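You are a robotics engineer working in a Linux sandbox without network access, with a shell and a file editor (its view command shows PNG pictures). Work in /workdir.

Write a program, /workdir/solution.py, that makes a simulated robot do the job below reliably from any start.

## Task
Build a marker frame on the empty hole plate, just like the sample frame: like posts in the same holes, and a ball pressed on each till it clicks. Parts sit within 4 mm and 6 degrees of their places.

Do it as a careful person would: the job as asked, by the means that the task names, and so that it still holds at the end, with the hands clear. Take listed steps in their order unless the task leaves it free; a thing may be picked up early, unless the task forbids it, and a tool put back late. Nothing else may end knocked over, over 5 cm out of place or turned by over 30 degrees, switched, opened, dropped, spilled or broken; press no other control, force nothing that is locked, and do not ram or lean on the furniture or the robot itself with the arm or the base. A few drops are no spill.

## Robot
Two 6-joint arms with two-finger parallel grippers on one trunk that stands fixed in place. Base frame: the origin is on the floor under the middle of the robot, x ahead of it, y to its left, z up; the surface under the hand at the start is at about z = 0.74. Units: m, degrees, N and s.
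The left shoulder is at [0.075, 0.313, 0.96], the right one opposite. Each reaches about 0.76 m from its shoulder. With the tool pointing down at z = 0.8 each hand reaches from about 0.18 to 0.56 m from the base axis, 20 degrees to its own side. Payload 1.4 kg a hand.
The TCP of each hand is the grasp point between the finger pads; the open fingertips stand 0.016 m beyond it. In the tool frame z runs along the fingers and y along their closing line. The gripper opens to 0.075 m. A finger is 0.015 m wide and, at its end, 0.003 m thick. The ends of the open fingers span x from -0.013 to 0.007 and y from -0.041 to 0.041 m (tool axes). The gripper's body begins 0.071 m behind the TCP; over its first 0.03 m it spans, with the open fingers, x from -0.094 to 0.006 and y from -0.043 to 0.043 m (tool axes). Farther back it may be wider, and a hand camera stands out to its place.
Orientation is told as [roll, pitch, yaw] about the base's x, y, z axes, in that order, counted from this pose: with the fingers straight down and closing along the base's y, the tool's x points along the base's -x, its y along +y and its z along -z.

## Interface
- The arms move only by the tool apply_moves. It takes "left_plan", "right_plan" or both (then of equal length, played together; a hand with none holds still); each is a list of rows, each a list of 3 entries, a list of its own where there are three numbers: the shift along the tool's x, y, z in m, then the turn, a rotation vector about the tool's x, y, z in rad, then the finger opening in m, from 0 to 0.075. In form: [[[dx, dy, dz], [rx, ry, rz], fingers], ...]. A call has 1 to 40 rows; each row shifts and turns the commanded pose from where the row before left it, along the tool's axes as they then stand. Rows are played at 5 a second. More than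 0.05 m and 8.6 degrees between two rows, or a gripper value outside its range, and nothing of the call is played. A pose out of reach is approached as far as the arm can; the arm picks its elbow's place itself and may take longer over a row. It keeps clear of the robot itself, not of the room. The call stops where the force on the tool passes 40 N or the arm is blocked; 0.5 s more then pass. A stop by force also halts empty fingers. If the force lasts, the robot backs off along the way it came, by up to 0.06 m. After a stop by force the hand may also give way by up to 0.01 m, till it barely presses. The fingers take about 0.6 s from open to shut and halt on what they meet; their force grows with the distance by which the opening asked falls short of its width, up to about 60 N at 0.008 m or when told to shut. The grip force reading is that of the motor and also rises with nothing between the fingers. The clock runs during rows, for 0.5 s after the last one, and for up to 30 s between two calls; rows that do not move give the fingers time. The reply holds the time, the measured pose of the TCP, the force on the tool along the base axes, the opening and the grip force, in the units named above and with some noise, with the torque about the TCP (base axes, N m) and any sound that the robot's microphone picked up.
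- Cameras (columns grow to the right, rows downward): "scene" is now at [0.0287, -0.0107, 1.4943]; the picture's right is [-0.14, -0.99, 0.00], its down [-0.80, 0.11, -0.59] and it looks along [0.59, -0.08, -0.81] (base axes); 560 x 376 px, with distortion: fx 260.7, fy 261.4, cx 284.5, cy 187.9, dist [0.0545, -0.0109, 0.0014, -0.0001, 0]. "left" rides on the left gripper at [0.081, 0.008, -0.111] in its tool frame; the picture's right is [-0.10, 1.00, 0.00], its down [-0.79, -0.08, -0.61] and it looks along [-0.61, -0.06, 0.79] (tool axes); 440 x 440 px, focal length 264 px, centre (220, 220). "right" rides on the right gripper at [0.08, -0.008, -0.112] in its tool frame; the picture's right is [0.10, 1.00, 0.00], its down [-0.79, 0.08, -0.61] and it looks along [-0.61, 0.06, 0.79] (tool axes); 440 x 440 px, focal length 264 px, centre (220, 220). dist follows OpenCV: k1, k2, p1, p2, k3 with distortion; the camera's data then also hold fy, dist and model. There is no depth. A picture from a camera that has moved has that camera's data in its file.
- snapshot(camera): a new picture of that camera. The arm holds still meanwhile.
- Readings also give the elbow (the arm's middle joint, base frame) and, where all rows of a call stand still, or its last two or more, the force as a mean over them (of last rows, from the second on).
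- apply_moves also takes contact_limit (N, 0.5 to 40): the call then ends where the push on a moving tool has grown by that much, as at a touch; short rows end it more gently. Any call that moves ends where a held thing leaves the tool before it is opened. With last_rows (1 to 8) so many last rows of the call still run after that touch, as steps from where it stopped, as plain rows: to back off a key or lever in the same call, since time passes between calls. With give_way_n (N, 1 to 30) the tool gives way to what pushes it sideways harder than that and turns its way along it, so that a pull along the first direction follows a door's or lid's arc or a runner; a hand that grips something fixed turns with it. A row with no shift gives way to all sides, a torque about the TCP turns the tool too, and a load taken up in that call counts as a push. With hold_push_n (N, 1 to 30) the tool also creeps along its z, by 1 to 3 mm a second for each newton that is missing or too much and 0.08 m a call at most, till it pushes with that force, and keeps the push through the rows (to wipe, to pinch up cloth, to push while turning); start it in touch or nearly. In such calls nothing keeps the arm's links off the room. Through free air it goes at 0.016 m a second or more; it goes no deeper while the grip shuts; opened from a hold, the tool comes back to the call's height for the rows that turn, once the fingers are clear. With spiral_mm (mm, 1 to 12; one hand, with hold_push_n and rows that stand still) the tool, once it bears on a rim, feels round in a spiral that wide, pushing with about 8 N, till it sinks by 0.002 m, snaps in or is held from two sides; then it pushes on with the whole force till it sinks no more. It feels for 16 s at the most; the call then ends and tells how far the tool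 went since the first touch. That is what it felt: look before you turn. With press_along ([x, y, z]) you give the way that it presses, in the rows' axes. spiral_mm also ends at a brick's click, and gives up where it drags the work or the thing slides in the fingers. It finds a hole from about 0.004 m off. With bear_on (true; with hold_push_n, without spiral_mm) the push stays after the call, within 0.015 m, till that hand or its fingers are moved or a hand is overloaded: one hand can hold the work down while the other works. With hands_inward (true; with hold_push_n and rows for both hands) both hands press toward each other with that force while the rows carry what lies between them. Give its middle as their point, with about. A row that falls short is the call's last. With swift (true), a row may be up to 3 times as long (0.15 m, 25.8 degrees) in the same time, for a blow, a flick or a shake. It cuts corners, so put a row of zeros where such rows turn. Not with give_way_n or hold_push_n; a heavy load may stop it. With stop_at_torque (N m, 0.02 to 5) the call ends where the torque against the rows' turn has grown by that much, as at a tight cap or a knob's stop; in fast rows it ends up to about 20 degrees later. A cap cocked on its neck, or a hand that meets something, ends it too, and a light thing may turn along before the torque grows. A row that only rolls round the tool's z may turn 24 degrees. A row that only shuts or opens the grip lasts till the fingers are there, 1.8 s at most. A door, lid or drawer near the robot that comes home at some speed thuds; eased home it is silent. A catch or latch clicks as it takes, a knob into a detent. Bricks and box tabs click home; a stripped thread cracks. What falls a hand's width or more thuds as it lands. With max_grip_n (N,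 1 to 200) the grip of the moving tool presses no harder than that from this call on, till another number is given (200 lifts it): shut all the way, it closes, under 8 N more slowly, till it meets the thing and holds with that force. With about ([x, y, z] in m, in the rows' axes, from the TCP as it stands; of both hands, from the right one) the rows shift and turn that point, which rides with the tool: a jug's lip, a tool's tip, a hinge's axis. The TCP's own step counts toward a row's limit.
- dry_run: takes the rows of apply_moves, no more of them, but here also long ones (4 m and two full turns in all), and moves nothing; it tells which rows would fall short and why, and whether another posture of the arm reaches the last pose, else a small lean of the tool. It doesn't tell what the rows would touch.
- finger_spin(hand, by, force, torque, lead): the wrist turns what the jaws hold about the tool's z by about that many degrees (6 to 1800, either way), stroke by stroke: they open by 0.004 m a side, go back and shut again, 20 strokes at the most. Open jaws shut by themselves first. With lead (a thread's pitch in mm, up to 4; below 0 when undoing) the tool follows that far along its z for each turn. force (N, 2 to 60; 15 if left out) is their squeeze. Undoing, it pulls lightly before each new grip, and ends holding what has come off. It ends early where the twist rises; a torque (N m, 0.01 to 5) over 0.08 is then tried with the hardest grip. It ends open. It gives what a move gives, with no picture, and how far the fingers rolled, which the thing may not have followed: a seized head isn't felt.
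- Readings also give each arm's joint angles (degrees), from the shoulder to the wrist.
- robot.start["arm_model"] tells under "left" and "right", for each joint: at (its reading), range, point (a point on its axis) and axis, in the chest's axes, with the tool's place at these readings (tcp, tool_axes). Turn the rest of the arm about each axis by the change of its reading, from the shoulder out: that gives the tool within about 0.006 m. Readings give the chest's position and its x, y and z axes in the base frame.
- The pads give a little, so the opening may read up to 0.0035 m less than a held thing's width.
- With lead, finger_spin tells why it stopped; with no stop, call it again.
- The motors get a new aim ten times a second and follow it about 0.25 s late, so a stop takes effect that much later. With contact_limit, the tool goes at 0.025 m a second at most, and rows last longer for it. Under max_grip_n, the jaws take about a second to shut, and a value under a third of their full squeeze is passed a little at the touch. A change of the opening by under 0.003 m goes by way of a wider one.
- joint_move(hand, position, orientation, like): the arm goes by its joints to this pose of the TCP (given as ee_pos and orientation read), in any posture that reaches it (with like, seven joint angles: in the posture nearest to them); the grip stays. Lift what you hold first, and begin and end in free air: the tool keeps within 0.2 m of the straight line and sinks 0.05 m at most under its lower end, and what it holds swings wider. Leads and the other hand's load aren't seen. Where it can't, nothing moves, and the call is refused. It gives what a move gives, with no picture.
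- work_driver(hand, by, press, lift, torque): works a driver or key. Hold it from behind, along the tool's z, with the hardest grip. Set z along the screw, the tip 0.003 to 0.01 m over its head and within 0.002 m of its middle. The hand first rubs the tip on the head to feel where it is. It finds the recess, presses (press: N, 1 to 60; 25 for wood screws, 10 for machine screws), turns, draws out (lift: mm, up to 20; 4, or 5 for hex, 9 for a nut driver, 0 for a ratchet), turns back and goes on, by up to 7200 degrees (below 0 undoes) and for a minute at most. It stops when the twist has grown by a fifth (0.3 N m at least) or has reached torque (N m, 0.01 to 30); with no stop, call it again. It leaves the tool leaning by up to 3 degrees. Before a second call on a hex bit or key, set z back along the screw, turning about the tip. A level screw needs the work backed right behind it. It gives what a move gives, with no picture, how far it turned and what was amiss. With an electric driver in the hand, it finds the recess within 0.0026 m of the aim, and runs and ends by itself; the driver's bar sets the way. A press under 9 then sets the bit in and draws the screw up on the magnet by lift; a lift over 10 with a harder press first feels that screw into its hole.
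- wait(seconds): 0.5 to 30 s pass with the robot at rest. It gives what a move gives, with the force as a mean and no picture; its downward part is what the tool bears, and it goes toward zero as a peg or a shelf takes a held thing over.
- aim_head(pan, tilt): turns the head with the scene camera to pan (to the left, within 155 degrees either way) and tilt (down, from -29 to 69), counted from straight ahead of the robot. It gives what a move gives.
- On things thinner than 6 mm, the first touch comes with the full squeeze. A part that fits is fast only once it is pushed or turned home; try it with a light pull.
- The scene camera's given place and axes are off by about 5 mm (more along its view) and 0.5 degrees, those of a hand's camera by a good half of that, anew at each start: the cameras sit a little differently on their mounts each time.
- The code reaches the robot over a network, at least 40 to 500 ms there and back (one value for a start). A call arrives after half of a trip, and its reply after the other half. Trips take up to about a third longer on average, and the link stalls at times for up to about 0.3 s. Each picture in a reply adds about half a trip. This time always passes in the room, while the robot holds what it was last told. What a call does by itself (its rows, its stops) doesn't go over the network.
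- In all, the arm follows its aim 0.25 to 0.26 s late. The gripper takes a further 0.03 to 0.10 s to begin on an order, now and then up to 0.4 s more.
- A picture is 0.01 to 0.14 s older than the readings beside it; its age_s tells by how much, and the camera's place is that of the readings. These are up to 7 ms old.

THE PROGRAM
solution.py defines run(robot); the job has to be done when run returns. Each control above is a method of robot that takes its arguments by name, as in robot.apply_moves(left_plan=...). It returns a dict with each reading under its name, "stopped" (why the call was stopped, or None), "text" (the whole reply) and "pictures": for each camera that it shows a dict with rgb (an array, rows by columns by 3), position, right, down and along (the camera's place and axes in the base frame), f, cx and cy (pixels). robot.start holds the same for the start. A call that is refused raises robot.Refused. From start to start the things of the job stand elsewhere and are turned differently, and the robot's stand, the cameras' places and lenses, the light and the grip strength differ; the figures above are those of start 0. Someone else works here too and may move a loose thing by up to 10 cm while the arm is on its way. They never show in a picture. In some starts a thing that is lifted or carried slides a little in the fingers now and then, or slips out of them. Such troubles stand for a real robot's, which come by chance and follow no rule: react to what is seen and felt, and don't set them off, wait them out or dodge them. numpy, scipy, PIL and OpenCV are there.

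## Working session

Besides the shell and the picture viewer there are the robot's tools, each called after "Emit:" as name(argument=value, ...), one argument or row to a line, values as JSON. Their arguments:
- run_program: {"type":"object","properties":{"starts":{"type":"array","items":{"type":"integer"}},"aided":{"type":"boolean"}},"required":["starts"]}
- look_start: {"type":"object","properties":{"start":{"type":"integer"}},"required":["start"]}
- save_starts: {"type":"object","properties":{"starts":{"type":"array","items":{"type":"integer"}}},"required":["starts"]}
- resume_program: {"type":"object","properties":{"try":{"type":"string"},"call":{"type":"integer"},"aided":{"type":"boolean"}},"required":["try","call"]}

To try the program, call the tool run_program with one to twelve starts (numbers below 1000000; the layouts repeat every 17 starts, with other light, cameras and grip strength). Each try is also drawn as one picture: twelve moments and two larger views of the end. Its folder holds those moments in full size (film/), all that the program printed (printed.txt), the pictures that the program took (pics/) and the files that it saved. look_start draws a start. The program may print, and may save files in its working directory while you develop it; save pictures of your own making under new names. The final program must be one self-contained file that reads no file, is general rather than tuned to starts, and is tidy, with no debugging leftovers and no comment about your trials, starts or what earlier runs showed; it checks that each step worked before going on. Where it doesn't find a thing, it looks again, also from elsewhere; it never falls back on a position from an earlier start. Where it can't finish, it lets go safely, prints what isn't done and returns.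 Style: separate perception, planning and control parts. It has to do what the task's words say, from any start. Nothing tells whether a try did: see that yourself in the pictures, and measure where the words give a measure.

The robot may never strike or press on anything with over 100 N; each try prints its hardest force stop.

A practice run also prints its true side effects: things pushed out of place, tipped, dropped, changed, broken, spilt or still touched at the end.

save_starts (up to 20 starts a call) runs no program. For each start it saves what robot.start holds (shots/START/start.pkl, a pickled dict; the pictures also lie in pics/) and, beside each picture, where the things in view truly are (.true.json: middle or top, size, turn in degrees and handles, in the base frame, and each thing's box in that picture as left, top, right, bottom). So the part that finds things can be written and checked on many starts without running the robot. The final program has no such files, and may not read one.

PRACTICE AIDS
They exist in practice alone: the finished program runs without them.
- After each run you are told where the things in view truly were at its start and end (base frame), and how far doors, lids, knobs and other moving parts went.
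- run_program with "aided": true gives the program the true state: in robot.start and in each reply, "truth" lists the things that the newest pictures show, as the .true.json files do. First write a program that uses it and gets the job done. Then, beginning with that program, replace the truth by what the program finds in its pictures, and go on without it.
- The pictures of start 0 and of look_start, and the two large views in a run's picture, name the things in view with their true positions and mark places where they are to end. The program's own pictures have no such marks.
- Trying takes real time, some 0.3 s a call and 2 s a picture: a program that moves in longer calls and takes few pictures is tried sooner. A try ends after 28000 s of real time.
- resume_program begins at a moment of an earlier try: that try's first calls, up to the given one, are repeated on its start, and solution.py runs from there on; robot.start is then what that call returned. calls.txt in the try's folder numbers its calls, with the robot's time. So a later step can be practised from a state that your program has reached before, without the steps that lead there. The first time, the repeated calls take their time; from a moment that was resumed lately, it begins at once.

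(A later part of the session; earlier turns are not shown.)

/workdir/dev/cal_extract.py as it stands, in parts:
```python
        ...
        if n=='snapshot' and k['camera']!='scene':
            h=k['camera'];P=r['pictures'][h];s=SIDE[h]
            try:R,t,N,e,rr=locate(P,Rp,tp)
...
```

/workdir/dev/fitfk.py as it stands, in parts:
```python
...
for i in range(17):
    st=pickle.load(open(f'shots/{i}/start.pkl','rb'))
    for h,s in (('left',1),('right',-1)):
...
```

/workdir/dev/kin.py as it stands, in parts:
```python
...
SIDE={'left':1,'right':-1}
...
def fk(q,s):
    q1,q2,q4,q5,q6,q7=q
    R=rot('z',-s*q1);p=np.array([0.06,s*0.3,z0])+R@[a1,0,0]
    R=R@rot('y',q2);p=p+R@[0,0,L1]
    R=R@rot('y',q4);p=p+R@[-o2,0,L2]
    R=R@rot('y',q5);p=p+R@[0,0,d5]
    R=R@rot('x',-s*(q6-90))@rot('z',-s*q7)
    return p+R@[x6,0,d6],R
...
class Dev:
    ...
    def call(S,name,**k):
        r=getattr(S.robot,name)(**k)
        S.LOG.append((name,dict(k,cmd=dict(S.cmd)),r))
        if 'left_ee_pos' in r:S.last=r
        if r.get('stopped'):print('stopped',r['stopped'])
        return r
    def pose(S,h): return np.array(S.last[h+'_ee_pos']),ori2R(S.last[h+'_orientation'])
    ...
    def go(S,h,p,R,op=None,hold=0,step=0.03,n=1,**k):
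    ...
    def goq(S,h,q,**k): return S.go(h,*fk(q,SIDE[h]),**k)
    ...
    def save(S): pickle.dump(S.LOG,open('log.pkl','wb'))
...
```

View /workdir/dev/v/m.png

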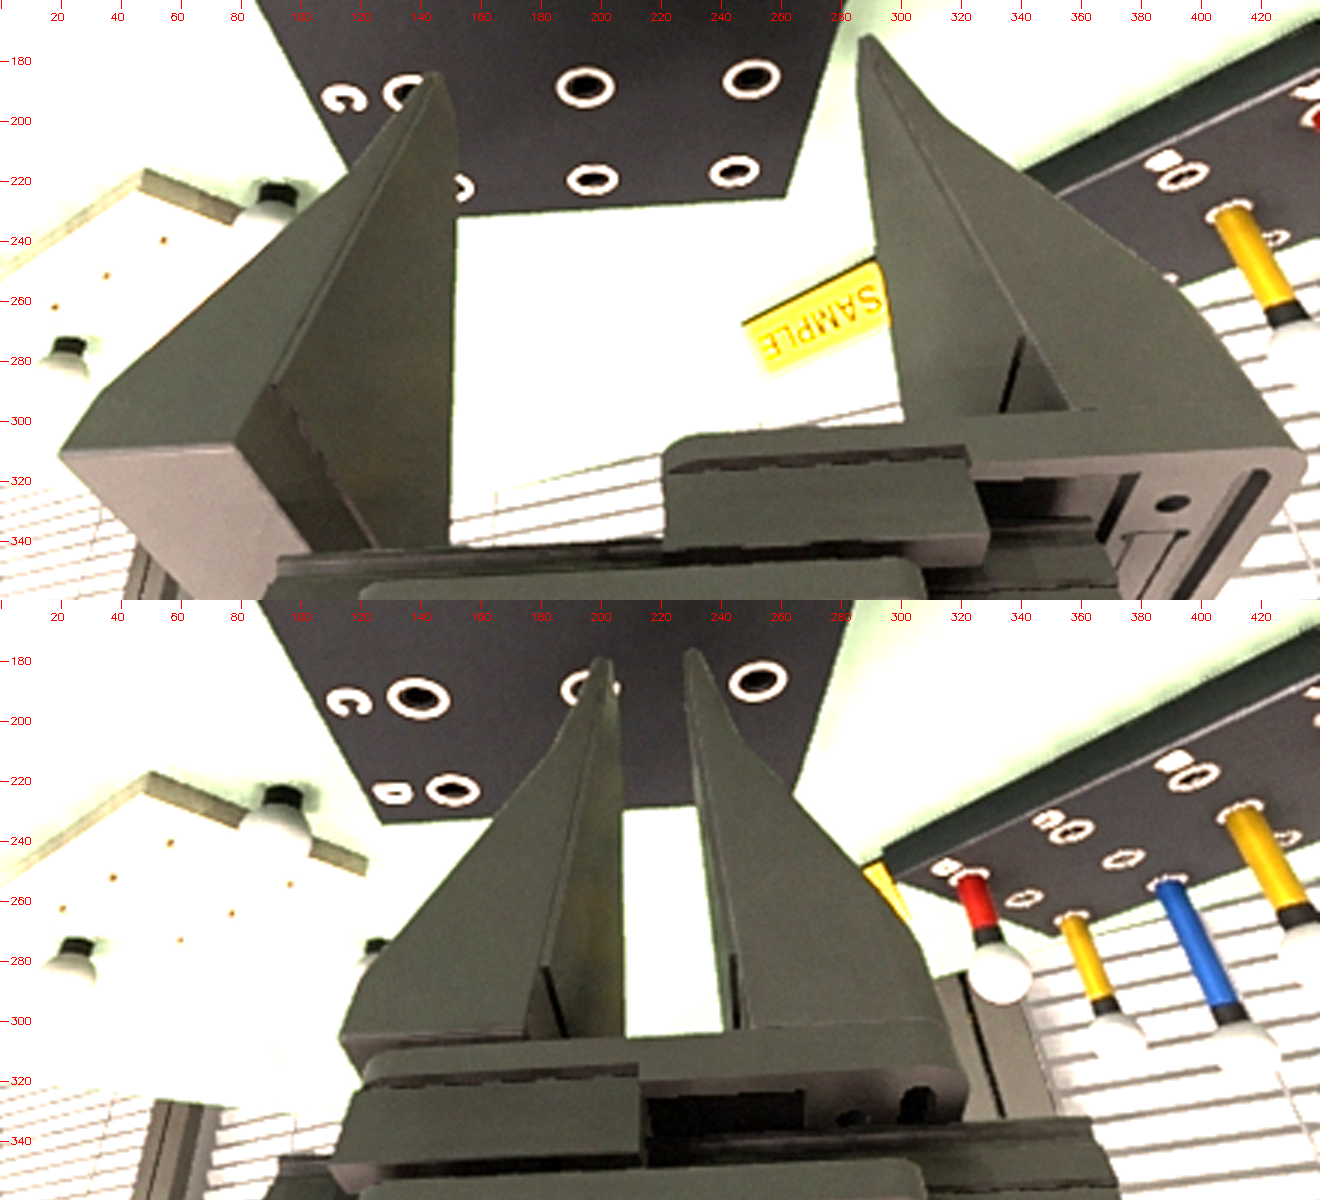

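```bash
cd /workdir; python3 - <<'E'
import numpy as np
np.set_printoptions(precision=1,suppress=True)
c=np.array([0.0814,0.0075,-0.1104]);R=np.array([[-0.097,0.995,0.003],[-0.787,-0.075,-0.613],[-0.61,-0.062,0.79]]).T
ray=lambda u:R@[(u[0]-219.5)/264.1,(u[1]-219.5)/264.1,1]
def tri(a,b,s):
    da,db=ray(a),ray(b);sh=np.array([0,-s*0.031,0])
    t=np.linalg.lstsq(np.c_[-da,db],sh,rcond=None)[0];return (c+da*t[0])*1000
for n,a,b,s in [('tipL',(144,184),(200.5,179),-1),('tipR',(288.5,171.5),(231,176),1),('inbase',(78,308),(174.5,303),-1),('outbase',(20,311),(113,306),-1),('outbaseR',(435,314),(322,319),1),('kneeR',(313,198),(247,205),1),('knee2R',(395,260),(303,270),1),('crackR',(339.5,272),(244,277),1),('barR',(322,308),(212,315),1)]:
    print(n,tri(a,b,s))
for u in [(146,185),(150,195),(152,210),(152,260),(149.5,340),(141,187),(130,210),(110,248),(91,286)]:
    d=ray(u);print(u,(c+d*(-0.0375+0.0003-c[1])/d[1])*1000)
for u in [(286.5,173),(286,190),(291,245),(300.5,300),(291,174),(303,198),(330,250),(356,296)]:
    d=ray(u);print(u,(c+d*(0.0375+0.0003-c[1])/d[1])*1000)
E
cat > solution.py <<'E'
import sys; sys.path.insert(0,'/workdir/dev')
from kin import *
np.set_printoptions(precision=2,suppress=True,linewidth=150)
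def run(robot):
    D=Dev(robot);h='right';s=-1
    D.go(h,[0.42,-0.35,0.90],[0,-20,0],hold=2)
    D.go(h,[0.52,-0.35,0.86],[0,-20,0],hold=2)
    q0=D.q(h);D.goq(h,q0)
    for j,dz,st in ((0,0.2,0.08),(1,1.0,0.12),(2,0.5,0.12),(3,0.7,0.15),(4,0.7,0.12)):
        q0=D.q(h)
        for sg in (1,-1):
            q0=D.q(h);out=[]
            for k in range(16):
                q=q0.copy();q[j]+=sg*(dz+k*st)
                D.goq(h,q);out.append((D.q(h)-q0)[j]*sg)
            print(j,sg,'from',dz,'step',st,np.array(out))
    for j,run_ in ((0,1.0),(1,3.5),(2,2.5),(3,2.5),(4,2.2)):
      for n in (1,4):
        q0=D.q(h);out=[]
        for k in range(8):
            q=D.q(h);sg=1-2*(k%2);q[j]=q0[j]+sg*run_
            D.goq(h,q,n=n);out.append((q-D.q(h))[j])
        D.goq(h,q0)
        print('swing',j,n,np.array(out))
    D.save()
E
```

```text
tipL [ 13.  -40.8  14.7]
tipR [11.4 37.6 17.9]
inbase [ 12.7 -44.3 -61.7]
outbase [ 12.3 -64.2 -61.2]
outbaseR [  9.6  61.  -68. ]
kneeR [ 9.5 44.2 -6.2]
knee2R [ 10.1  60.2 -47.8]
crackR [ 11.8  39.7 -52.9]
barR [ 14.   29.6 -67.1]
(146, 185) [ 16.2 -37.2   7.7]
(150, 195) [  9.3 -37.2   8.9]
(152, 210) [  2.  -37.2   5.2]
(152, 260) [-14.9 -37.2 -15.6]
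(149.5, 340) [-35.8 -37.2 -47.1]
(141, 187) [ 19.3 -37.2   0.5]
(130, 210) [ 19.5 -37.2 -19. ]
(110, 248) [ 20.8 -37.2 -43.5]
(91, 286) [ 21.2 -37.2 -60.2]
(286.5, 173) [ 7.6 37.8 23.3]
(286, 190) [-2.7 37.8 21.8]
(291, 245) [-26.4  37.8   0.4]
(300.5, 300) [-39.6  37.8 -27.3]
(291, 174) [12.5 37.8 12.9]
(303, 198) [ 13.9  37.8 -11.9]
(330, 250) [ 16.4  37.8 -47.2]
(356, 296) [ 18.9  37.8 -67.2]
```

Emit:
run_program(
  starts=[0],
  aided=true,
)

```text
start 0: the program ran to its end; ended at 219 s after 253 calls; force stops 0; side effects: none; picture: runs/006_start0/film.png
truly, at the start (base frame, m): hole plate middle [0.501, 0.048, 0.75], turned -36.0 degrees; short post middle [0.348, 0.238, 0.765], turned -143.0 degrees; short post middle [0.47, 0.349, 0.765], turned -22.0 degrees; medium post middle [0.473, 0.251, 0.779], turned -87.0 degrees; medium post middle [0.521, 0.295, 0.779], turned -87.0 degrees; long post middle [0.525, 0.211, 0.788], turned -87.0 degrees; long post middle [0.523, 0.253, 0.788], turned -87.0 degrees; marker ball middle [0.408, -0.104, 0.756], turned 20.0 degrees; marker ball middle [0.518, -0.107, 0.756], turned -175.0 degrees; marker ball middle [0.636, -0.2, 0.756], turned 129.0 degrees; marker ball middle [0.409, -0.27, 0.756], turned -151.0 degrees; marker ball middle [0.532, -0.297, 0.756], turned -126.0 degrees; marker ball middle [0.431, -0.174, 0.756], turned -30.0 degrees; post holder middle [0.498, 0.252, 0.75], turned -87.0 degrees; ball holder middle [0.525, -0.19, 0.748], turned -90.0 degrees
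truly, at the end (base frame, m): hole plate middle [0.501, 0.048, 0.75], turned -36.0 degrees; short post middle [0.348, 0.238, 0.765], turned -143.0 degrees; short post middle [0.47, 0.349, 0.765], turned -22.0 degrees; medium post middle [0.473, 0.251, 0.779], turned -87.0 degrees; medium post middle [0.521, 0.295, 0.779], turned -87.0 degrees; long post middle [0.525, 0.211, 0.788], turned -87.0 degrees; long post middle [0.523, 0.253, 0.788], turned -87.0 degrees; marker ball middle [0.408, -0.104, 0.756], turned 20.0 degrees; marker ball middle [0.518, -0.107, 0.756], turned -175.0 degrees; marker ball middle [0.636, -0.2, 0.756], turned 129.0 degrees; marker ball middle [0.409, -0.27, 0.756], turned -151.0 degrees; marker ball middle [0.532, -0.297, 0.756], turned -126.0 degrees; marker ball middle [0.431, -0.174, 0.756], turned -30.0 degrees; ball holder middle [0.525, -0.19, 0.748], turned -90.0 degrees; post holder middle [0.498, 0.252, 0.75], turned -87.0 degrees
0 1 from 0.2 step 0.08 [0.05 0.05 0.06 0.07 0.09 0.1  0.11 0.28 0.29 0.39 0.39 0.4  0.6  0.66 0.72 0.89]
0 -1 from 0.2 step 0.08 [0.24 0.31 0.3  0.33 0.34 0.36 0.36 0.38 0.39 0.41 0.53 0.54 0.7  0.8  0.82 0.94]
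1 1 from 1.0 step 0.12 [0.09 0.07 0.08 0.09 0.1  0.18 0.17 0.47 0.56 0.55 0.77 0.87 1.11 1.11 1.37 1.36]
1 -1 from 1.0 step 0.12 [0.07 0.1  0.08 0.09 0.18 0.18 0.18 0.11 0.09 0.19 0.19 0.19 0.26 0.23 0.72 0.98]
2 1 from 0.5 step 0.12 [-0.04  0.17 -0.    0.06  0.5   0.52  0.54  0.59  0.64  0.94  1.    1.05  1.43  1.44  1.48  1.53]
2 -1 from 0.5 step 0.12 [0.09 0.2  0.19 0.32 0.34 0.21 0.24 0.46 0.79 0.68 0.73 1.03 1.14 1.17 1.68 1.57]
3 1 from 0.7 step 0.15 [0.11 0.12 0.12 0.1  0.1  0.29 0.27 0.56 0.64 0.96 0.9  1.19 1.44 1.43 1.49 1.49]
3 -1 from 0.7 step 0.15 [-0.06 -0.08 -0.09  0.06  0.03  0.1   0.41  0.37  0.32  0.3   0.3   1.08  1.08  1.06  1.02  1.02]
4 1 from 0.7 step 0.12 [-0.02 -0.04  0.18  0.21  0.21  0.19  0.18  0.41  0.41  1.    0.99  0.98  0.97  1.08  1.19  1.3 ]
4 -1 from 0.7 step 0.12 [0.1  0.2  0.2  0.33 0.31 0.31 0.31 0.3  0.82 1.03 1.02 1.03 1.01 1.11 1.14 1.62]
swing 0 1 [ 0.5  -0.5   0.55 -0.5   0.71 -0.36  0.58 -0.48]
swing 0 4 [ 0.52 -0.49  0.48 -0.43  0.36 -0.42  0.26 -0.6 ]
swing 1 1 [ 1.26 -1.51  0.77 -1.42  1.29 -1.17  1.08 -1.15]
swing 1 4 [ 1.24 -1.76  1.15 -1.68  1.32 -1.82  0.88 -1.61]
swing 2 1 [ 1.14 -0.85  0.81 -0.79  1.41 -0.52  1.64 -0.29]
swing 2 4 [ 1.14 -1.21  1.35 -0.62  1.04 -0.64  1.99 -0.76]
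swing 3 1 [ 1.52 -2.73  1.77 -2.13  1.93 -2.05  1.71 -2.62]
swing 3 4 [ 1.53 -1.74  1.77 -1.91  1.33 -1.87  1.56 -1.77]
swing 4 1 [ 1.53 -1.37  1.71 -1.52  1.5  -1.4   1.48 -1.41]
swing 4 4 [ 1.28 -1.01  1.46 -1.13  1.48 -1.03  1.38 -1.24]
```

```bash
cd /workdir; cat >> dev/kin.py <<'E'
def _seq(S,h,qs,**k):
    rows=[];p0,Ra=S.cmd[h]
    for q in qs:
        p,R=fk(q,SIDE[h]);rows.append([list(Ra.T@(p-p0)),list(Rot.from_matrix(Ra.T@R).as_rotvec()),S.op[h]]);p0,Ra=p,R
    S.cmd[h]=(p0,Ra)
    return S.call('apply_moves',**{h+'_plan':rows},**k)
Dev.seq=_seq
E
cat > solution.py <<'E'
import sys; sys.path.insert(0,'/workdir/dev')
from kin import *
np.set_printoptions(precision=2,suppress=True,linewidth=150)
def run(robot):
    D=Dev(robot);h='right';s=-1;rng=np.random.default_rng(0)
    D.go(h,[0.42,-0.35,0.90],[0,-20,0],hold=2)
    D.go(h,[0.52,-0.35,0.86],[0,-20,0],hold=2)
    q0=D.q(h);D.goq(h,q0)
    out={}
    for A in (1.2,1.5,1.8,2.1,2.4,2.8):
        for sg in (1,1,-1,-1):
            q0=D.q(h);amp=np.array([0.35,0,0,1.25,1,0])*A*sg
            D.seq(h,[q0+amp,q0]);out.setdefault(A,[]).append((D.q(h)-q0)*sg)
        print('pulse',A,np.array(out[A]).T[[0,3,4]].tolist().__repr__()[:0],*np.array(out[A]).T[[0,3,4]])
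    out={}
    for A in (1.2,1.5,1.8,2.1,2.4,2.8):
        for sg in (1,1,-1,-1):
            q0=D.q(h);amp=np.array([0,1.3,0.8,0,0,0])*A*sg
            D.seq(h,[q0+amp,q0]);out.setdefault(A,[]).append((D.q(h)-q0)*sg)
        print('pulse',A,*np.array(out[A]).T[[1,2,3]])
    qb=D.q(h);d=np.array([0.45,1.7,1.0,1.7,1.3,1.1])
    for name,prof in (('d1',[2.0,-2.0,1.8,-1.8,1.6,-1.6,1.4,-1.4,1.2,-1.2,1,-1,0]),('d2',[1.6,1.6,-1.5,-1.5,1.3,1.3,-1.2,-1.2,1.1,1.1,-1,-1,0]),('d3',[1.6,-1.6]*4+[1.4,-1.4]*2+[1.2,-1.2,0]),('d4',[1.3,-1.3]*5+[0])):
        E=[];P=[]
        for k in range(8):
            qt=qb+rng.uniform(-1,1,6)*0.6
            D.seq(h,[qt+d*a for a in prof]);E.append(D.q(h)-qt);P.append((D.pose(h)[0]-fk(qt,s)[0])*1000)
        print(name,np.mean(E,0),np.std(E,0),np.mean(P,0),np.std(P,0))
    D.save()
E
```

```text
(no output)
```

Emit:
run_program(
  starts=[0],
  aided=true,
)

```text
start 0: the program crashed; ended at 48 s after 49 calls; force stops 0; side effects: none; picture: runs/007_start0/film.png
truly, at the start (base frame, m): hole plate middle [0.501, 0.048, 0.75], turned -36.0 degrees; short post middle [0.348, 0.238, 0.765], turned -143.0 degrees; short post middle [0.47, 0.349, 0.765], turned -22.0 degrees; medium post middle [0.473, 0.251, 0.779], turned -87.0 degrees; medium post middle [0.521, 0.295, 0.779], turned -87.0 degrees; long post middle [0.525, 0.211, 0.788], turned -87.0 degrees; long post middle [0.523, 0.253, 0.788], turned -87.0 degrees; marker ball middle [0.408, -0.104, 0.756], turned 20.0 degrees; marker ball middle [0.518, -0.107, 0.756], turned -175.0 degrees; marker ball middle [0.636, -0.2, 0.756], turned 129.0 degrees; marker ball middle [0.409, -0.27, 0.756], turned -151.0 degrees; marker ball middle [0.532, -0.297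, 0.756], turned -126.0 degrees; marker ball middle [0.431, -0.174, 0.756], turned -30.0 degrees; post holder middle [0.498, 0.252, 0.75], turned -87.0 degrees; ball holder middle [0.525, -0.19, 0.748], turned -90.0 degrees
truly, at the end (base frame, m): hole plate middle [0.501, 0.048, 0.75], turned -36.0 degrees; short post middle [0.348, 0.238, 0.765], turned -143.0 degrees; short post middle [0.47, 0.349, 0.765], turned -22.0 degrees; medium post middle [0.473, 0.251, 0.779], turned -87.0 degrees; medium post middle [0.521, 0.295, 0.779], turned -87.0 degrees; long post middle [0.525, 0.211, 0.788], turned -87.0 degrees; long post middle [0.523, 0.253, 0.788], turned -87.0 degrees; marker ball middle [0.408, -0.104, 0.756], turned 20.0 degrees; marker ball middle [0.518, -0.107, 0.756], turned -175.0 degrees; marker ball middle [0.636, -0.2, 0.756], turned 129.0 degrees; marker ball middle [0.409, -0.27, 0.756], turned -151.0 degrees; marker ball middle [0.532, -0.297, 0.756], turned -126.0 degrees; marker ball middle [0.431, -0.174, 0.756], turned -30.0 degrees; ball holder middle [0.525, -0.19, 0.748], turned -90.0 degrees; post holder middle [0.498, 0.252, 0.75], turned -87.0 degrees
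pulse 1.2  [-0.01  0.09  0.06 -0.03] [-0.03 -0.02 -0.03  0.  ] [-0.    0.13  0.12 -0.01]
pulse 1.5  [ 0.01 -0.03  0.06  0.04] [-0.04  0.29  0.18  0.03] [ 0.    0.01 -0.    0.01]
pulse 1.8  [0.   0.06 0.12 0.11] [ 0.16  0.26 -0.    0.15] [0.11 0.15 0.1  0.13]
pulse 2.1  [0.02 0.08 0.02 0.01] [0.54 0.13 0.26 0.1 ] [0.17 0.22 0.24 0.21]
pulse 2.4  [-0.01  0.05  0.02  0.16] [0.67 0.55 0.4  0.04] [0.41 0.25 0.33 0.43]
pulse 2.8  [0.03 0.11 0.12 0.07] [0.84 0.45 0.52 0.45] [0.31 0.36 0.48 0.48]
pulse 1.2 [ 0.    0.06 -0.01  0.11] [ 0.02 -0.07  0.04 -0.19] [-0.03  0.12 -0.02  0.18]
pulse 1.5 [ 0.12 -0.03 -0.    0.13] [-0.18  0.08  0.05 -0.23] [ 0.18 -0.04 -0.03  0.19]
pulse 1.8 [ 0.09  0.    0.07 -0.  ] [ 0.67  0.21 -0.08 -0.02] [ 0.16 -0.02  0.1   0.02]
pulse 2.1 [0.42 0.47 0.06 0.  ] [ 0.37 -0.02 -0.04 -0.  ] [0.01 0.16 0.08 0.01]
pulse 2.4 [0.35 0.31 0.36 0.19] [ 0.87  0.43  0.06 -0.03] [-0.   -0.03 -0.13  0.06]
Traceback (most recent call last):
  File "solution.py", line 19, in run
    D.seq(h,[q0+amp,q0]);out.setdefault(A,[]).append((D.q(h)-q0)*sg)
    ~~~~~^^^^^^^^^^^^^^^
  File "/workdir/dev/kin.py", line 68, in _seq
    return S.call('apply_moves',**{h+'_plan':rows},**k)
           ~~~~~~^^^^^^^^^^^^^^^^^^^^^^^^^^^^^^^^^^^^^^
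  File "/workdir/dev/kin.py", line 35, in call
    r=getattr(S.robot,name)(**k)
Refused: row 1 steps farther than a row can; nothing moved
```

```bash
cd /workdir; cat > solution.py <<'E'
import sys; sys.path.insert(0,'/workdir/dev')
from kin import *
np.set_printoptions(precision=2,suppress=True,linewidth=150)
def run(robot):
    D=Dev(robot);h='right';s=-1;rng=np.random.default_rng(0)
    D.go(h,[0.42,-0.35,0.90],[0,-20,0],hold=2)
    D.go(h,[0.52,-0.35,0.86],[0,-20,0],hold=2)
    qb=D.q(h);d=np.array([0.55,1.7,-1.1,-1.6,1.3,0])
    for name,prof,sw in (('a',[1.0]+[-1.6,1.6]*4+[-1,0],0),('b',[1.0]+[-1.9,1.9]*3+[-1.6,1.6,-1.3,1.3,0],0),('c',[1.0]+[-1.3,1.3]*4+[0],0),('d',[2.2,-2.2,2.2,-2.2,2,-2,1.8,-1.8,1.6,-1.6,1.4,-1.4,0],1),('e',[1.5,1.5,-1.4,-1.4,1.3,1.3,-1.2,-1.2,1.1,1.1,-1,-1,0],0)):
        E=[];P=[];t0=D.last['t']
        for k in range(10):
            qt=qb+rng.uniform(-1,1,6)*0.7*np.array([1,1,1,1,1,0])
            try:D.seq(h,[qt+d*a for a in prof],**({'swift':True} if sw else {}))
            except robot.Refused as e: print(name,e);D.cmd=D.LOG[-1][1]['cmd'];break
            E.append(D.q(h)-qt);P.append((D.pose(h)[0]-fk(qt,s)[0])*1000)
        if E:print(name,np.mean(E,0),np.std(E,0),np.mean(P,0),np.std(P,0),(D.last['t']-t0)/10)
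    D.save()
E
```

```text
(no output)
```

Emit:
run_program(
  starts=[0],
  aided=true,
)

```text
start 0: the program ran to its end; ended at 150 s after 52 calls; force stops 0; side effects: none; picture: runs/008_start0/film.png
truly, at the start (base frame, m): hole plate middle [0.501, 0.048, 0.75], turned -36.0 degrees; short post middle [0.348, 0.238, 0.765], turned -143.0 degrees; short post middle [0.47, 0.349, 0.765], turned -22.0 degrees; medium post middle [0.473, 0.251, 0.779], turned -87.0 degrees; medium post middle [0.521, 0.295, 0.779], turned -87.0 degrees; long post middle [0.525, 0.211, 0.788], turned -87.0 degrees; long post middle [0.523, 0.253, 0.788], turned -87.0 degrees; marker ball middle [0.408, -0.104, 0.756], turned 20.0 degrees; marker ball middle [0.518, -0.107, 0.756], turned -175.0 degrees; marker ball middle [0.636, -0.2, 0.756], turned 129.0 degrees; marker ball middle [0.409, -0.27, 0.756], turned -151.0 degrees; marker ball middle [0.532, -0.297, 0.756], turned -126.0 degrees; marker ball middle [0.431, -0.174, 0.756], turned -30.0 degrees; post holder middle [0.498, 0.252, 0.75], turned -87.0 degrees; ball holder middle [0.525, -0.19, 0.748], turned -90.0 degrees
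truly, at the end (base frame, m): hole plate middle [0.501, 0.048, 0.75], turned -36.0 degrees; short post middle [0.348, 0.238, 0.765], turned -143.0 degrees; short post middle [0.47, 0.349, 0.765], turned -22.0 degrees; medium post middle [0.473, 0.251, 0.779], turned -87.0 degrees; medium post middle [0.521, 0.295, 0.779], turned -87.0 degrees; long post middle [0.525, 0.211, 0.788], turned -87.0 degrees; long post middle [0.523, 0.253, 0.788], turned -87.0 degrees; marker ball middle [0.408, -0.104, 0.756], turned 20.0 degrees; marker ball middle [0.518, -0.107, 0.756], turned -175.0 degrees; marker ball middle [0.636, -0.2, 0.756], turned 129.0 degrees; marker ball middle [0.409, -0.27, 0.756], turned -151.0 degrees; marker ball middle [0.532, -0.297, 0.756], turned -126.0 degrees; marker ball middle [0.431, -0.174, 0.756], turned -30.0 degrees; ball holder middle [0.525, -0.19, 0.748], turned -90.0 degrees; post holder middle [0.498, 0.252, 0.75], turned -87.0 degrees
a [-0.01  0.2   0.25  0.04 -0.03 -0.01] [0.1  0.42 0.26 0.31 0.11 0.03] [-1.83  0.2  -2.76] [2.09 0.96 3.16] 2.7399999999999998
b [-0.06  0.37 -0.04  0.19 -0.01 -0.01] [0.09 0.26 0.33 0.16 0.09 0.03] [-1.27 -0.32 -2.73] [1.58 0.66 2.51] 2.95
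c [ 0.    0.6   0.02 -0.03  0.05 -0.  ] [0.17 0.4  0.33 0.22 0.21 0.05] [-1.02 -0.03 -4.64] [1.92 1.06 3.32] 2.55
d [-0.    0.56  0.09  0.17 -0.07  0.01] [0.11 0.13 0.22 0.18 0.07 0.03] [-2.18  0.45 -4.8 ] [0.92 0.75 1.08] 3.15
e [-0.05  0.47 -0.03  0.24 -0.11  0.04] [0.07 0.22 0.34 0.21 0.1  0.04] [-1.65  0.12 -3.56] [1.63 0.38 1.17] 3.169999999999999
```

```bash
cd /workdir; cat > dev/cal_fit2.py <<'E'
import sys; sys.path.insert(0,'/workdir/dev')
from pnp0 import *
C=pickle.load(open('dev/cal.pkl','rb'))
def rx(a,i):
    c,s=np.cos(a),np.sin(a);M=np.zeros(a.shape+(3,3));j,k=(i+1)%3,(i+2)%3
    M[...,i,i]=1;M[...,j,j]=c;M[...,k,k]=c;M[...,j,k]=-s;M[...,k,j]=s;return M
def fkv(q,s,L=np.zeros(3)):
    q=np.radians(q)
    R=rx(-s*q[:,0],2);p=np.array([0.06,s*0.3,z0])+R@[a1,0,0];pts=[p]
    R=R@rx(q[:,1],1);p=p+R@[0,0,L1+L[0]];pts.append(p)
    R=R@rx(q[:,2],1);p=p+R@[-o2,0,L2+L[1]];pts.append(p)
    R=R@rx(q[:,3],1);p=p+R@[0,0,d5+L[2]];pts.append(p)
    R=R@rx(-s*(q[:,4]-np.pi/2),0)@rx(-s*q[:,5],2)
    return p+R@[x6,0,d6],R,pts
def torques(q,s):
    p,R,pts=fkv(q,s);az=np.radians(-s*q[:,0]);rad=np.stack([np.cos(az),np.sin(az),0*az],1)
    com=pts[3]+R@[0.0,0,0.07]
    ms=[(1.4,(pts[0]+pts[1])/2),(1.0,(pts[1]+pts[2])/2),(0.6,(pts[2]+pts[3])/2),(0.9,com)]
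    T=np.zeros((len(q),6))
    for j in range(3):T[:,j+1]=sum(m*9.8*((c-pts[j])*rad).sum(1) for m,c in ms[j:])
    R5=rx(az,2)@rx(np.radians(q[:,1:4].sum(1)),1)
    T[:,4]=-s*(np.cross(com-pts[3],[0,0,-0.9*9.8])*R5[:,:,0]).sum(1)
    return T
base=dict(off=[3]*6,camp=[3]*3,camr=[.3]*3,pl=[.3,.3,.3],bl=[.2]*6)
variants={'base':{},'flex':dict(flex=[.3,.3,1,1]),'flex+link':dict(flex=[.3,.3,1,1],link=[2]*3),'flex+gain':dict(flex=[.3,.3,1,1],gain=[.02]*6),'flex+mount':dict(flex=[.3,.3,1,1],mp=[3]*3,mr=[.5]*2),'flex+sin':dict(flex=[.3,.3,1,1],sin=[.5]*12)}
for vn,V in variants.items():
 tot=[]
 for run,(Rp,tp,rows) in C.items():
  for h,s in SIDE.items():
    rs=[r for r in rows if r['h']==h]
    Rm=Rot.from_matrix([r['Rr'].T@r['camR'] for r in rs]).mean().as_matrix();tm=np.mean([r['Rr'].T@(r['camp']-r['p']) for r in rs],0)
    rs=[r for r in rs if np.linalg.norm(Rp@r['t']+tp-r['camp'])<0.035]
    Q=np.array([ik(r['p'],r['camR']@Rm.T,s) for r in rs]);SG=np.sign([r['qc'] for r in rs]-Q);T=torques(Q,s)
    Ro=np.array([r['R'] for r in rs]);to=np.array([r['t'] for r in rs])
    S={**base,**V};sig=np.concatenate(list(S.values()));ix=np.cumsum([0]+[len(v) for v in S.values()])
    def un(x): return {k:x[a:b] for k,a,b in zip(S,ix,ix[1:])}
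    def model(x):
        x=un(x*sig);q=Q+x['off']-SG*x['bl']
        if 'flex' in x:q=q+T*np.r_[0,x['flex'],0]
        if 'gain' in x:q=q+(Q-[0,30,90,30,90,0])*x['gain']
        if 'sin' in x:q=q+np.sin(np.radians(Q))*x['sin'][:6]+np.cos(np.radians(Q))*x['sin'][6:]
        p,R,_=fkv(q,s,x.get('link',np.zeros(3))*1e-3)
        if 'mp' in x:
            M=Rot.from_rotvec(np.radians([*x['mr'],0])).as_matrix();b=np.array([.06,s*.3,.92]);p=(p-b)@M.T+b+x['mp']*1e-3;R=M@R
        Rc_=R@Rot.from_rotvec(np.radians(x['camr'])).as_matrix()@Rm;tc=p+R@(tm+x['camp']*1e-3)
        Rq=rot('z',x['pl'][2])@Rp;tq=tp+[*x['pl'][:2]*1e-3,0]
        Rt=Rq@Ro;tt=to@Rq.T+tq;v=Rm.T@(-tm)
        return np.c_[((tt+Rt@v)-(tc+Rc_@v))*1000,np.degrees(Rot.from_matrix(Rt@Rc_.transpose(0,2,1)).as_rotvec())*4]
    f=least_squares(lambda x:np.r_[model(x).ravel(),0.5*x],np.zeros(len(sig)))
    tot.append(np.sqrt((model(f.x)**2).mean()))
    if vn=='base':
        e=model(f.x*0);print(run[-7:],h,len(rs),'raw',e.mean(0)/[1,1,1,4,4,4],e.std(0)/[1,1,1,4,4,4])
    if vn==sys.argv[1]:print(run[-7:],h,' '.join(f'{k}{v}' for k,v in un(f.x*sig).items()))
 print(vn,np.array(tot))
E
python3 dev/cal_fit2.py flex+gain
```

```text
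_start0 left 26 raw [ 7.    1.09 -0.04  2.57 -0.28 -1.17] [1.85 5.39 1.16 0.22 0.19 0.19]
_start0 right 18 raw [-5.83  8.23  2.17  2.02 -3.42  2.33] [1.88 1.52 1.44 0.2  0.31 0.17]
start13 left 26 raw [ 0.39  0.69 -3.83  0.53 -0.23  2.05] [3.56 1.31 0.87 0.26 0.31 0.18]
start13 right 25 raw [ 7.44 -8.97 -4.72 -3.44 -0.5   1.38] [1.89 2.8  1.53 0.26 0.25 0.24]
_start2 left 26 raw [-0.32  4.8  -0.03  1.8  -0.03  0.01] [1.26 1.11 1.42 0.3  0.25 0.14]
_start2 right 26 raw [-5.71  6.33  0.6   0.69 -2.19 -0.18] [1.38 2.13 1.32 0.27 0.16 0.18]
_start8 left 19 raw [ -0.57 -11.9    3.66   0.41  -3.41   3.58] [2.32 1.32 0.99 0.4  0.33 0.14]
_start8 right 26 raw [-0.07  1.55  0.76  0.4  -0.55  1.32] [0.65 1.53 0.92 0.19 0.38 0.18]
base [0.5  0.99 0.51 0.71 0.71 0.63 0.65 0.57]
flex [0.44 0.92 0.49 0.57 0.67 0.51 0.58 0.49]
flex+link [0.36 0.6  0.49 0.47 0.66 0.34 0.43 0.4 ]
_start0 left off[ 0.83 -0.48 -3.18  0.89  2.19 -0.83] camp[-7.16  1.65 -0.86] camr[-0.06 -0.18 -0.04] pl[-0.46  0.25  0.09] bl[ 0.13  0.04 -0.08  0.    0.14  0.14] flex[ 0.18  0.37  0.64 -0.17] gain[-0.01  0.    0.02  0.02  0.   -0.  ]
_start0 right off[ 0.36 -1.24  2.09 -2.97  0.27 -1.33] camp[3.83 0.4  5.93] camr[ 0.08 -0.5  -0.03] pl[0.71 0.53 0.2 ] bl[ 0.18  0.09 -0.02 -0.02  0.13  0.17] flex[-0.17  0.24 -1.61  0.36] gain[ 0.02 -0.05 -0.07 -0.06 -0.01  0.  ]
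start13 left off[ 0.13  1.1   2.71 -1.04  0.35  1.99] camp[-3.69 -2.9  -0.27] camr[-0.28  0.13  0.04] pl[ 0.09 -0.13  0.22] bl[0.11 0.05 0.04 0.15 0.15 0.09] flex[-0.16 -0.28  0.82  0.05] gain[-0.01  0.02 -0.    0.   -0.    0.  ]
start13 right off[ 1.11  3.   -3.05  1.55  2.39 -0.94] camp[-0.73 -3.38 -1.05] camr[ 0.11 -0.09  0.06] pl[-0.44 -0.38 -0.65] bl[0.13 0.09 0.02 0.05 0.12 0.02] flex[-0.11  0.33 -0.21 -0.02] gain[-0.02  0.02  0.02  0.01  0.   -0.  ]
_start2 left off[ 0.86  0.8  -1.07  0.86  1.26 -0.26] camp[ 1.38 -0.61 -5.33] camr[-0.15 -0.25  0.02] pl[-0.14  0.16 -0.19] bl[ 0.09  0.05 -0.16 -0.04  0.06  0.12] flex[ 0.02  0.18  0.09 -0.03] gain[-0.02 -0.   -0.   -0.01  0.   -0.  ]
_start2 right off[ 0.82 -1.59  3.04 -2.13  0.88  0.88] camp[ 1.57  2.68 -3.8 ] camr[ 0.2  -0.17 -0.05] pl[0.38 0.27 0.43] bl[0.15 0.05 0.05 0.08 0.13 0.06] flex[ 0.01 -0.08 -0.07  0.1 ] gain[ 0.01 -0.02 -0.04 -0.04 -0.    0.  ]
_start8 left off[ 1.4  -1.61  0.99 -1.92  3.39  3.88] camp[-2.44 -2.92  4.25] camr[-0.19 -0.42  0.02] pl[ 0.58 -0.36 -0.4 ] bl[0.1  0.09 0.04 0.01 0.03 0.01] flex[ 0.01  0.06 -0.2   0.36] gain[ 0.   -0.03 -0.04 -0.03 -0.01 -0.  ]
_start8 right off[ 0.06  0.18  0.9  -0.1  -0.53 -1.53] camp[-1.6   0.95  2.49] camr[ 0.17 -0.07 -0.03] pl[0.69 0.33 0.26] bl[ 0.11  0.09 -0.02 -0.01  0.1   0.05] flex[-0.11 -0.08 -0.01  0.33] gain[-0.    0.   -0.02 -0.02 -0.01 -0.  ]
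flex+gain [0.39 0.77 0.46 0.45 0.6  0.39 0.54 0.47]
flex+mount [0.27 0.55 0.34 0.28 0.31 0.21 0.4  0.39]
flex+sin [0.4  0.82 0.46 0.45 0.57 0.4  0.56 0.47]
```

```bash
cd /workdir; sed -i "s/^variants=.*/variants={'m':dict(flex=[.2,.2,.3,.3],mp=[6]*3,mr=[1.]*2),'m2':dict(flex=[.2,.2,.3,.3],mp=[6]*3,mr=[1.]*2,link=[2]*3),'m3':dict(mp=[6]*3,mr=[1.]*2)}/; s/if vn=='base'/if 0/" dev/cal_fit2.py; python3 dev/cal_fit2.py m | sed 's/  */ /g'
```

```text
_start0 left off[ 0.63 0.26 -0.3 0.97 1.67 -0.76] camp[-6.83 1.77 0.53] camr[-0. -0.23 -0.04] pl[-0.01 0. 0.04] bl[ 0.13 0.07 -0.04 0.03 0.15 0.11] flex[ 0.01 0.09 0.37 -0.02] mp[ 5.74 -1.58 -0.41] mr[ 0.31 -0.6 ]
_start0 right off[ 0.7 0.85 -0.09 -3.57 -0.81 -1.47] camp[ 2.71 1.06 -0.78] camr[ 0.09 -0.27 -0.04] pl[0.03 0.02 0.03] bl[ 0.17 0.03 -0.02 0.02 0.13 0.12] flex[-0.06 0.02 -0.09 0.11] mp[-10.92 -6.36 -1.39] mr[-0.55 -0.88]
start13 left off[-0.26 -0.49 0.31 -0.46 -0.53 1.92] camp[-3.79 -2.77 1.88] camr[-0.22 0.19 0.04] pl[-0. -0. 0.04] bl[0.12 0.08 0.01 0.15 0.16 0.07] flex[0.05 0.15 0.5 0.11] mp[ 1.88 1.99 -0.22] mr[ 0.4 -0.93]
start13 right off[ 0.54 0.67 0.04 1.53 1.64 -0.92] camp[-0.5 -3.43 1.93] camr[ 0.11 -0.11 0.07] pl[-0.02 -0.01 -0.12] bl[0.15 0.1 0. 0.05 0.14 0.08] flex[-0. 0.1 0.47 0.18] mp[ 9.42 2.25 -0.18] mr[-0.18 -0.83]
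_start2 left off[-0.19 0.12 -0.18 0.49 0.2 -0.22] camp[ 1.25 -0.55 -1.19] camr[-0.03 -0.21 0.02] pl[-0.01 0.01 0.01] bl[ 0.09 0.11 -0. 0.09 0.08 0.06] flex[0.05 0.2 0.7 0.14] mp[ 3.23 -2.03 1.38] mr[ 0.44 -1.25]
_start2 right off[ 0.61 0.12 0. -2.56 0.02 0.84] camp[ 1.22 2.78 -3.06] camr[ 0.14 -0.14 -0.05] pl[0.02 0.01 0.03] bl[0.16 0.05 0.02 0.11 0.14 0.06] flex[0.03 0.07 0.38 0.11] mp[-7.04 -4.1 1.8 ] mr[-0.51 -0.77]
_start8 left off[ 0.76 -0.36 -0.63 -2.07 2.91 3.51] camp[-4.34 -2.18 -0.88] camr[-0.03 -0.17 0.01] pl[ 0.02 0. -0.17] bl[0.1 0.05 0.02 0.01 0.03 0.03] flex[0.02 0.05 0.1 0.04] mp[-9.62 -1.37 -2.66] mr[ 0.42 -0.29]
_start8 right off[-0.17 -0.35 -0.31 -0.48 -0.82 -1.39] camp[-2.58 1.31 -0.96] camr[ 0.19 0.07 -0.04] pl[0.01 0. 0.02] bl[ 0.14 0.06 -0.02 0.01 0.12 0.07] flex[ 0.05 -0.07 0.3 0.13] mp[-4.97 -1.86 -1.19] mr[-0.29 -0.05]
m [0.27 0.54 0.34 0.29 0.32 0.22 0.4 0.39]
m2 [0.27 0.54 0.33 0.27 0.31 0.21 0.39 0.39]
m3 [0.29 0.55 0.38 0.33 0.4 0.24 0.4 0.41]
```

```bash
cd /workdir; cat > dev/col.py <<'E'
import pickle,json,numpy as np,cv2
np.set_printoptions(precision=2,suppress=True,linewidth=200)
def proj(P,X):
    R=np.stack([P['right'],P['down'],P['along']],1);Y=(np.atleast_2d(X)-P['position'])@R
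    return cv2.projectPoints(Y,np.zeros(3),np.zeros(3),np.array([[P['f'],0,P['cx']-.5],[0,P.get('fy',P['f']),P['cy']-.5],[0,0,1]]),np.array(P.get('dist',np.zeros(5)),float))[0][:,0]
tiles=[]
for i in range(17):
    s=pickle.load(open(f'shots/{i}/start.pkl','rb'))
    o=f'{i:2d} '
    for c in ('scene','left','right'):
        im=s['pictures'][c]['rgb'].astype(float);g=(im[...,1]>1.08*im[...,0])&(im[...,1]>1.08*im[...,2])&(im[...,1]>60)
        tab=np.median(im[g],0);o+=f'{tab.astype(int)} '
        if c!='scene':
            k=im[345:400,130:300].reshape(-1,3).mean(0);o+=f'{tab/k/(tab/k)[1]} {k[1]:.0f} '
    print(o)
    P=s['pictures']['scene'];xs,ys=np.meshgrid(np.arange(1.0,0.1,-0.004),np.arange(0.7,-0.6,-0.004),indexing='ij')
    uv=proj(P,np.stack([xs,ys,0*xs+0.74],-1).reshape(-1,3)).reshape(*xs.shape,2).astype(np.float32)
    t=cv2.remap(P['rgb'][:,:,::-1],uv[...,0],uv[...,1],cv2.INTER_LINEAR)
    for y in (0.6,0.5,0.4,0,-0.4):cv2.line(t,(int((0.7-y)/0.004),0),(int((0.7-y)/0.004),225),(0,255,255) if y else (0,0,255))
    for x in (0.2,0.6,0.8):cv2.line(t,(0,int((1-x)/0.004)),(325,int((1-x)/0.004)),(0,255,255))
    cv2.putText(t,str(i),(5,20),0,0.6,(0,0,255),2);tiles.append(t)
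sel=[0,1,3,4,8,10,14,15]
cv2.imwrite('dev/v/m.png',np.vstack([np.hstack([tiles[j] for j in sel[k:k+4]]) for k in (0,4)]))
E
python3 dev/col.py
```

```text
 0 [108 121  98] [105 114  90] [0.82 1.   0.86] 30 [129 143 115] [0.85 1.   0.85] 38 
 1 [144 157 125] [132 146 121] [0.88 1.   0.88] 36 [152 172 142] [0.9  1.   0.89] 51 
 2 [ 98 127 107] [119 140 110] [0.85 1.   0.85] 38 [100 115  92] [0.84 1.   0.85] 32 
 3 [134 147 116] [126 140 109] [0.95 1.   0.86] 47 [138 154 119] [0.88 1.   0.86] 35 
 4 [125 139 110] [122 137 109] [0.86 1.   0.87] 38 [128 144 115] [0.85 1.   0.86] 40 
 5 [107 117  87] [ 95 104  80] [0.85 1.   0.83] 30 [112 122  92] [0.83 1.   0.84] 33 
 6 [116 137 111] [108 126 101] [0.88 1.   0.89] 40 [117 132 102] [0.85 1.   0.88] 38 
 7 [122 133 101] [128 142 109] [0.86 1.   0.84] 48 [121 131  99] [0.84 1.   0.84] 44 
 8 [109 123  99] [ 92 101  79] [0.82 1.   0.87] 24 [119 132 104] [0.83 1.   0.86] 30 
 9 [109 122  93] [104 119  93] [0.86 1.   0.86] 35 [116 131 104] [0.86 1.   0.83] 34 
10 [113 130 107] [109 124 103] [0.85 1.   0.88] 32 [124 143 120] [0.87 1.   0.88] 44 
11 [122 133 101] [113 124  96] [0.88 1.   0.83] 41 [123 136 106] [0.87 1.   0.83] 39 
12 [142 156 123] [147 164 133] [0.85 1.   0.87] 48 [133 153 126] [0.85 1.   0.87] 40 
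13 [114 131 105] [135 153 122] [0.84 1.   0.86] 47 [123 138 112] [0.85 1.   0.86] 39 
14 [111 134 110] [113 126 101] [0.84 1.   0.87] 34 [134 151 126] [0.86 1.   0.87] 40 
15 [109 122  95] [118 132 102] [0.92 1.   0.87] 47 [112 124  95] [0.85 1.   0.83] 37 
16 [110 125 101] [131 149 119] [0.92 1.   0.9 ] 56 [122 135 106] [0.85 1.   0.85] 35 
```

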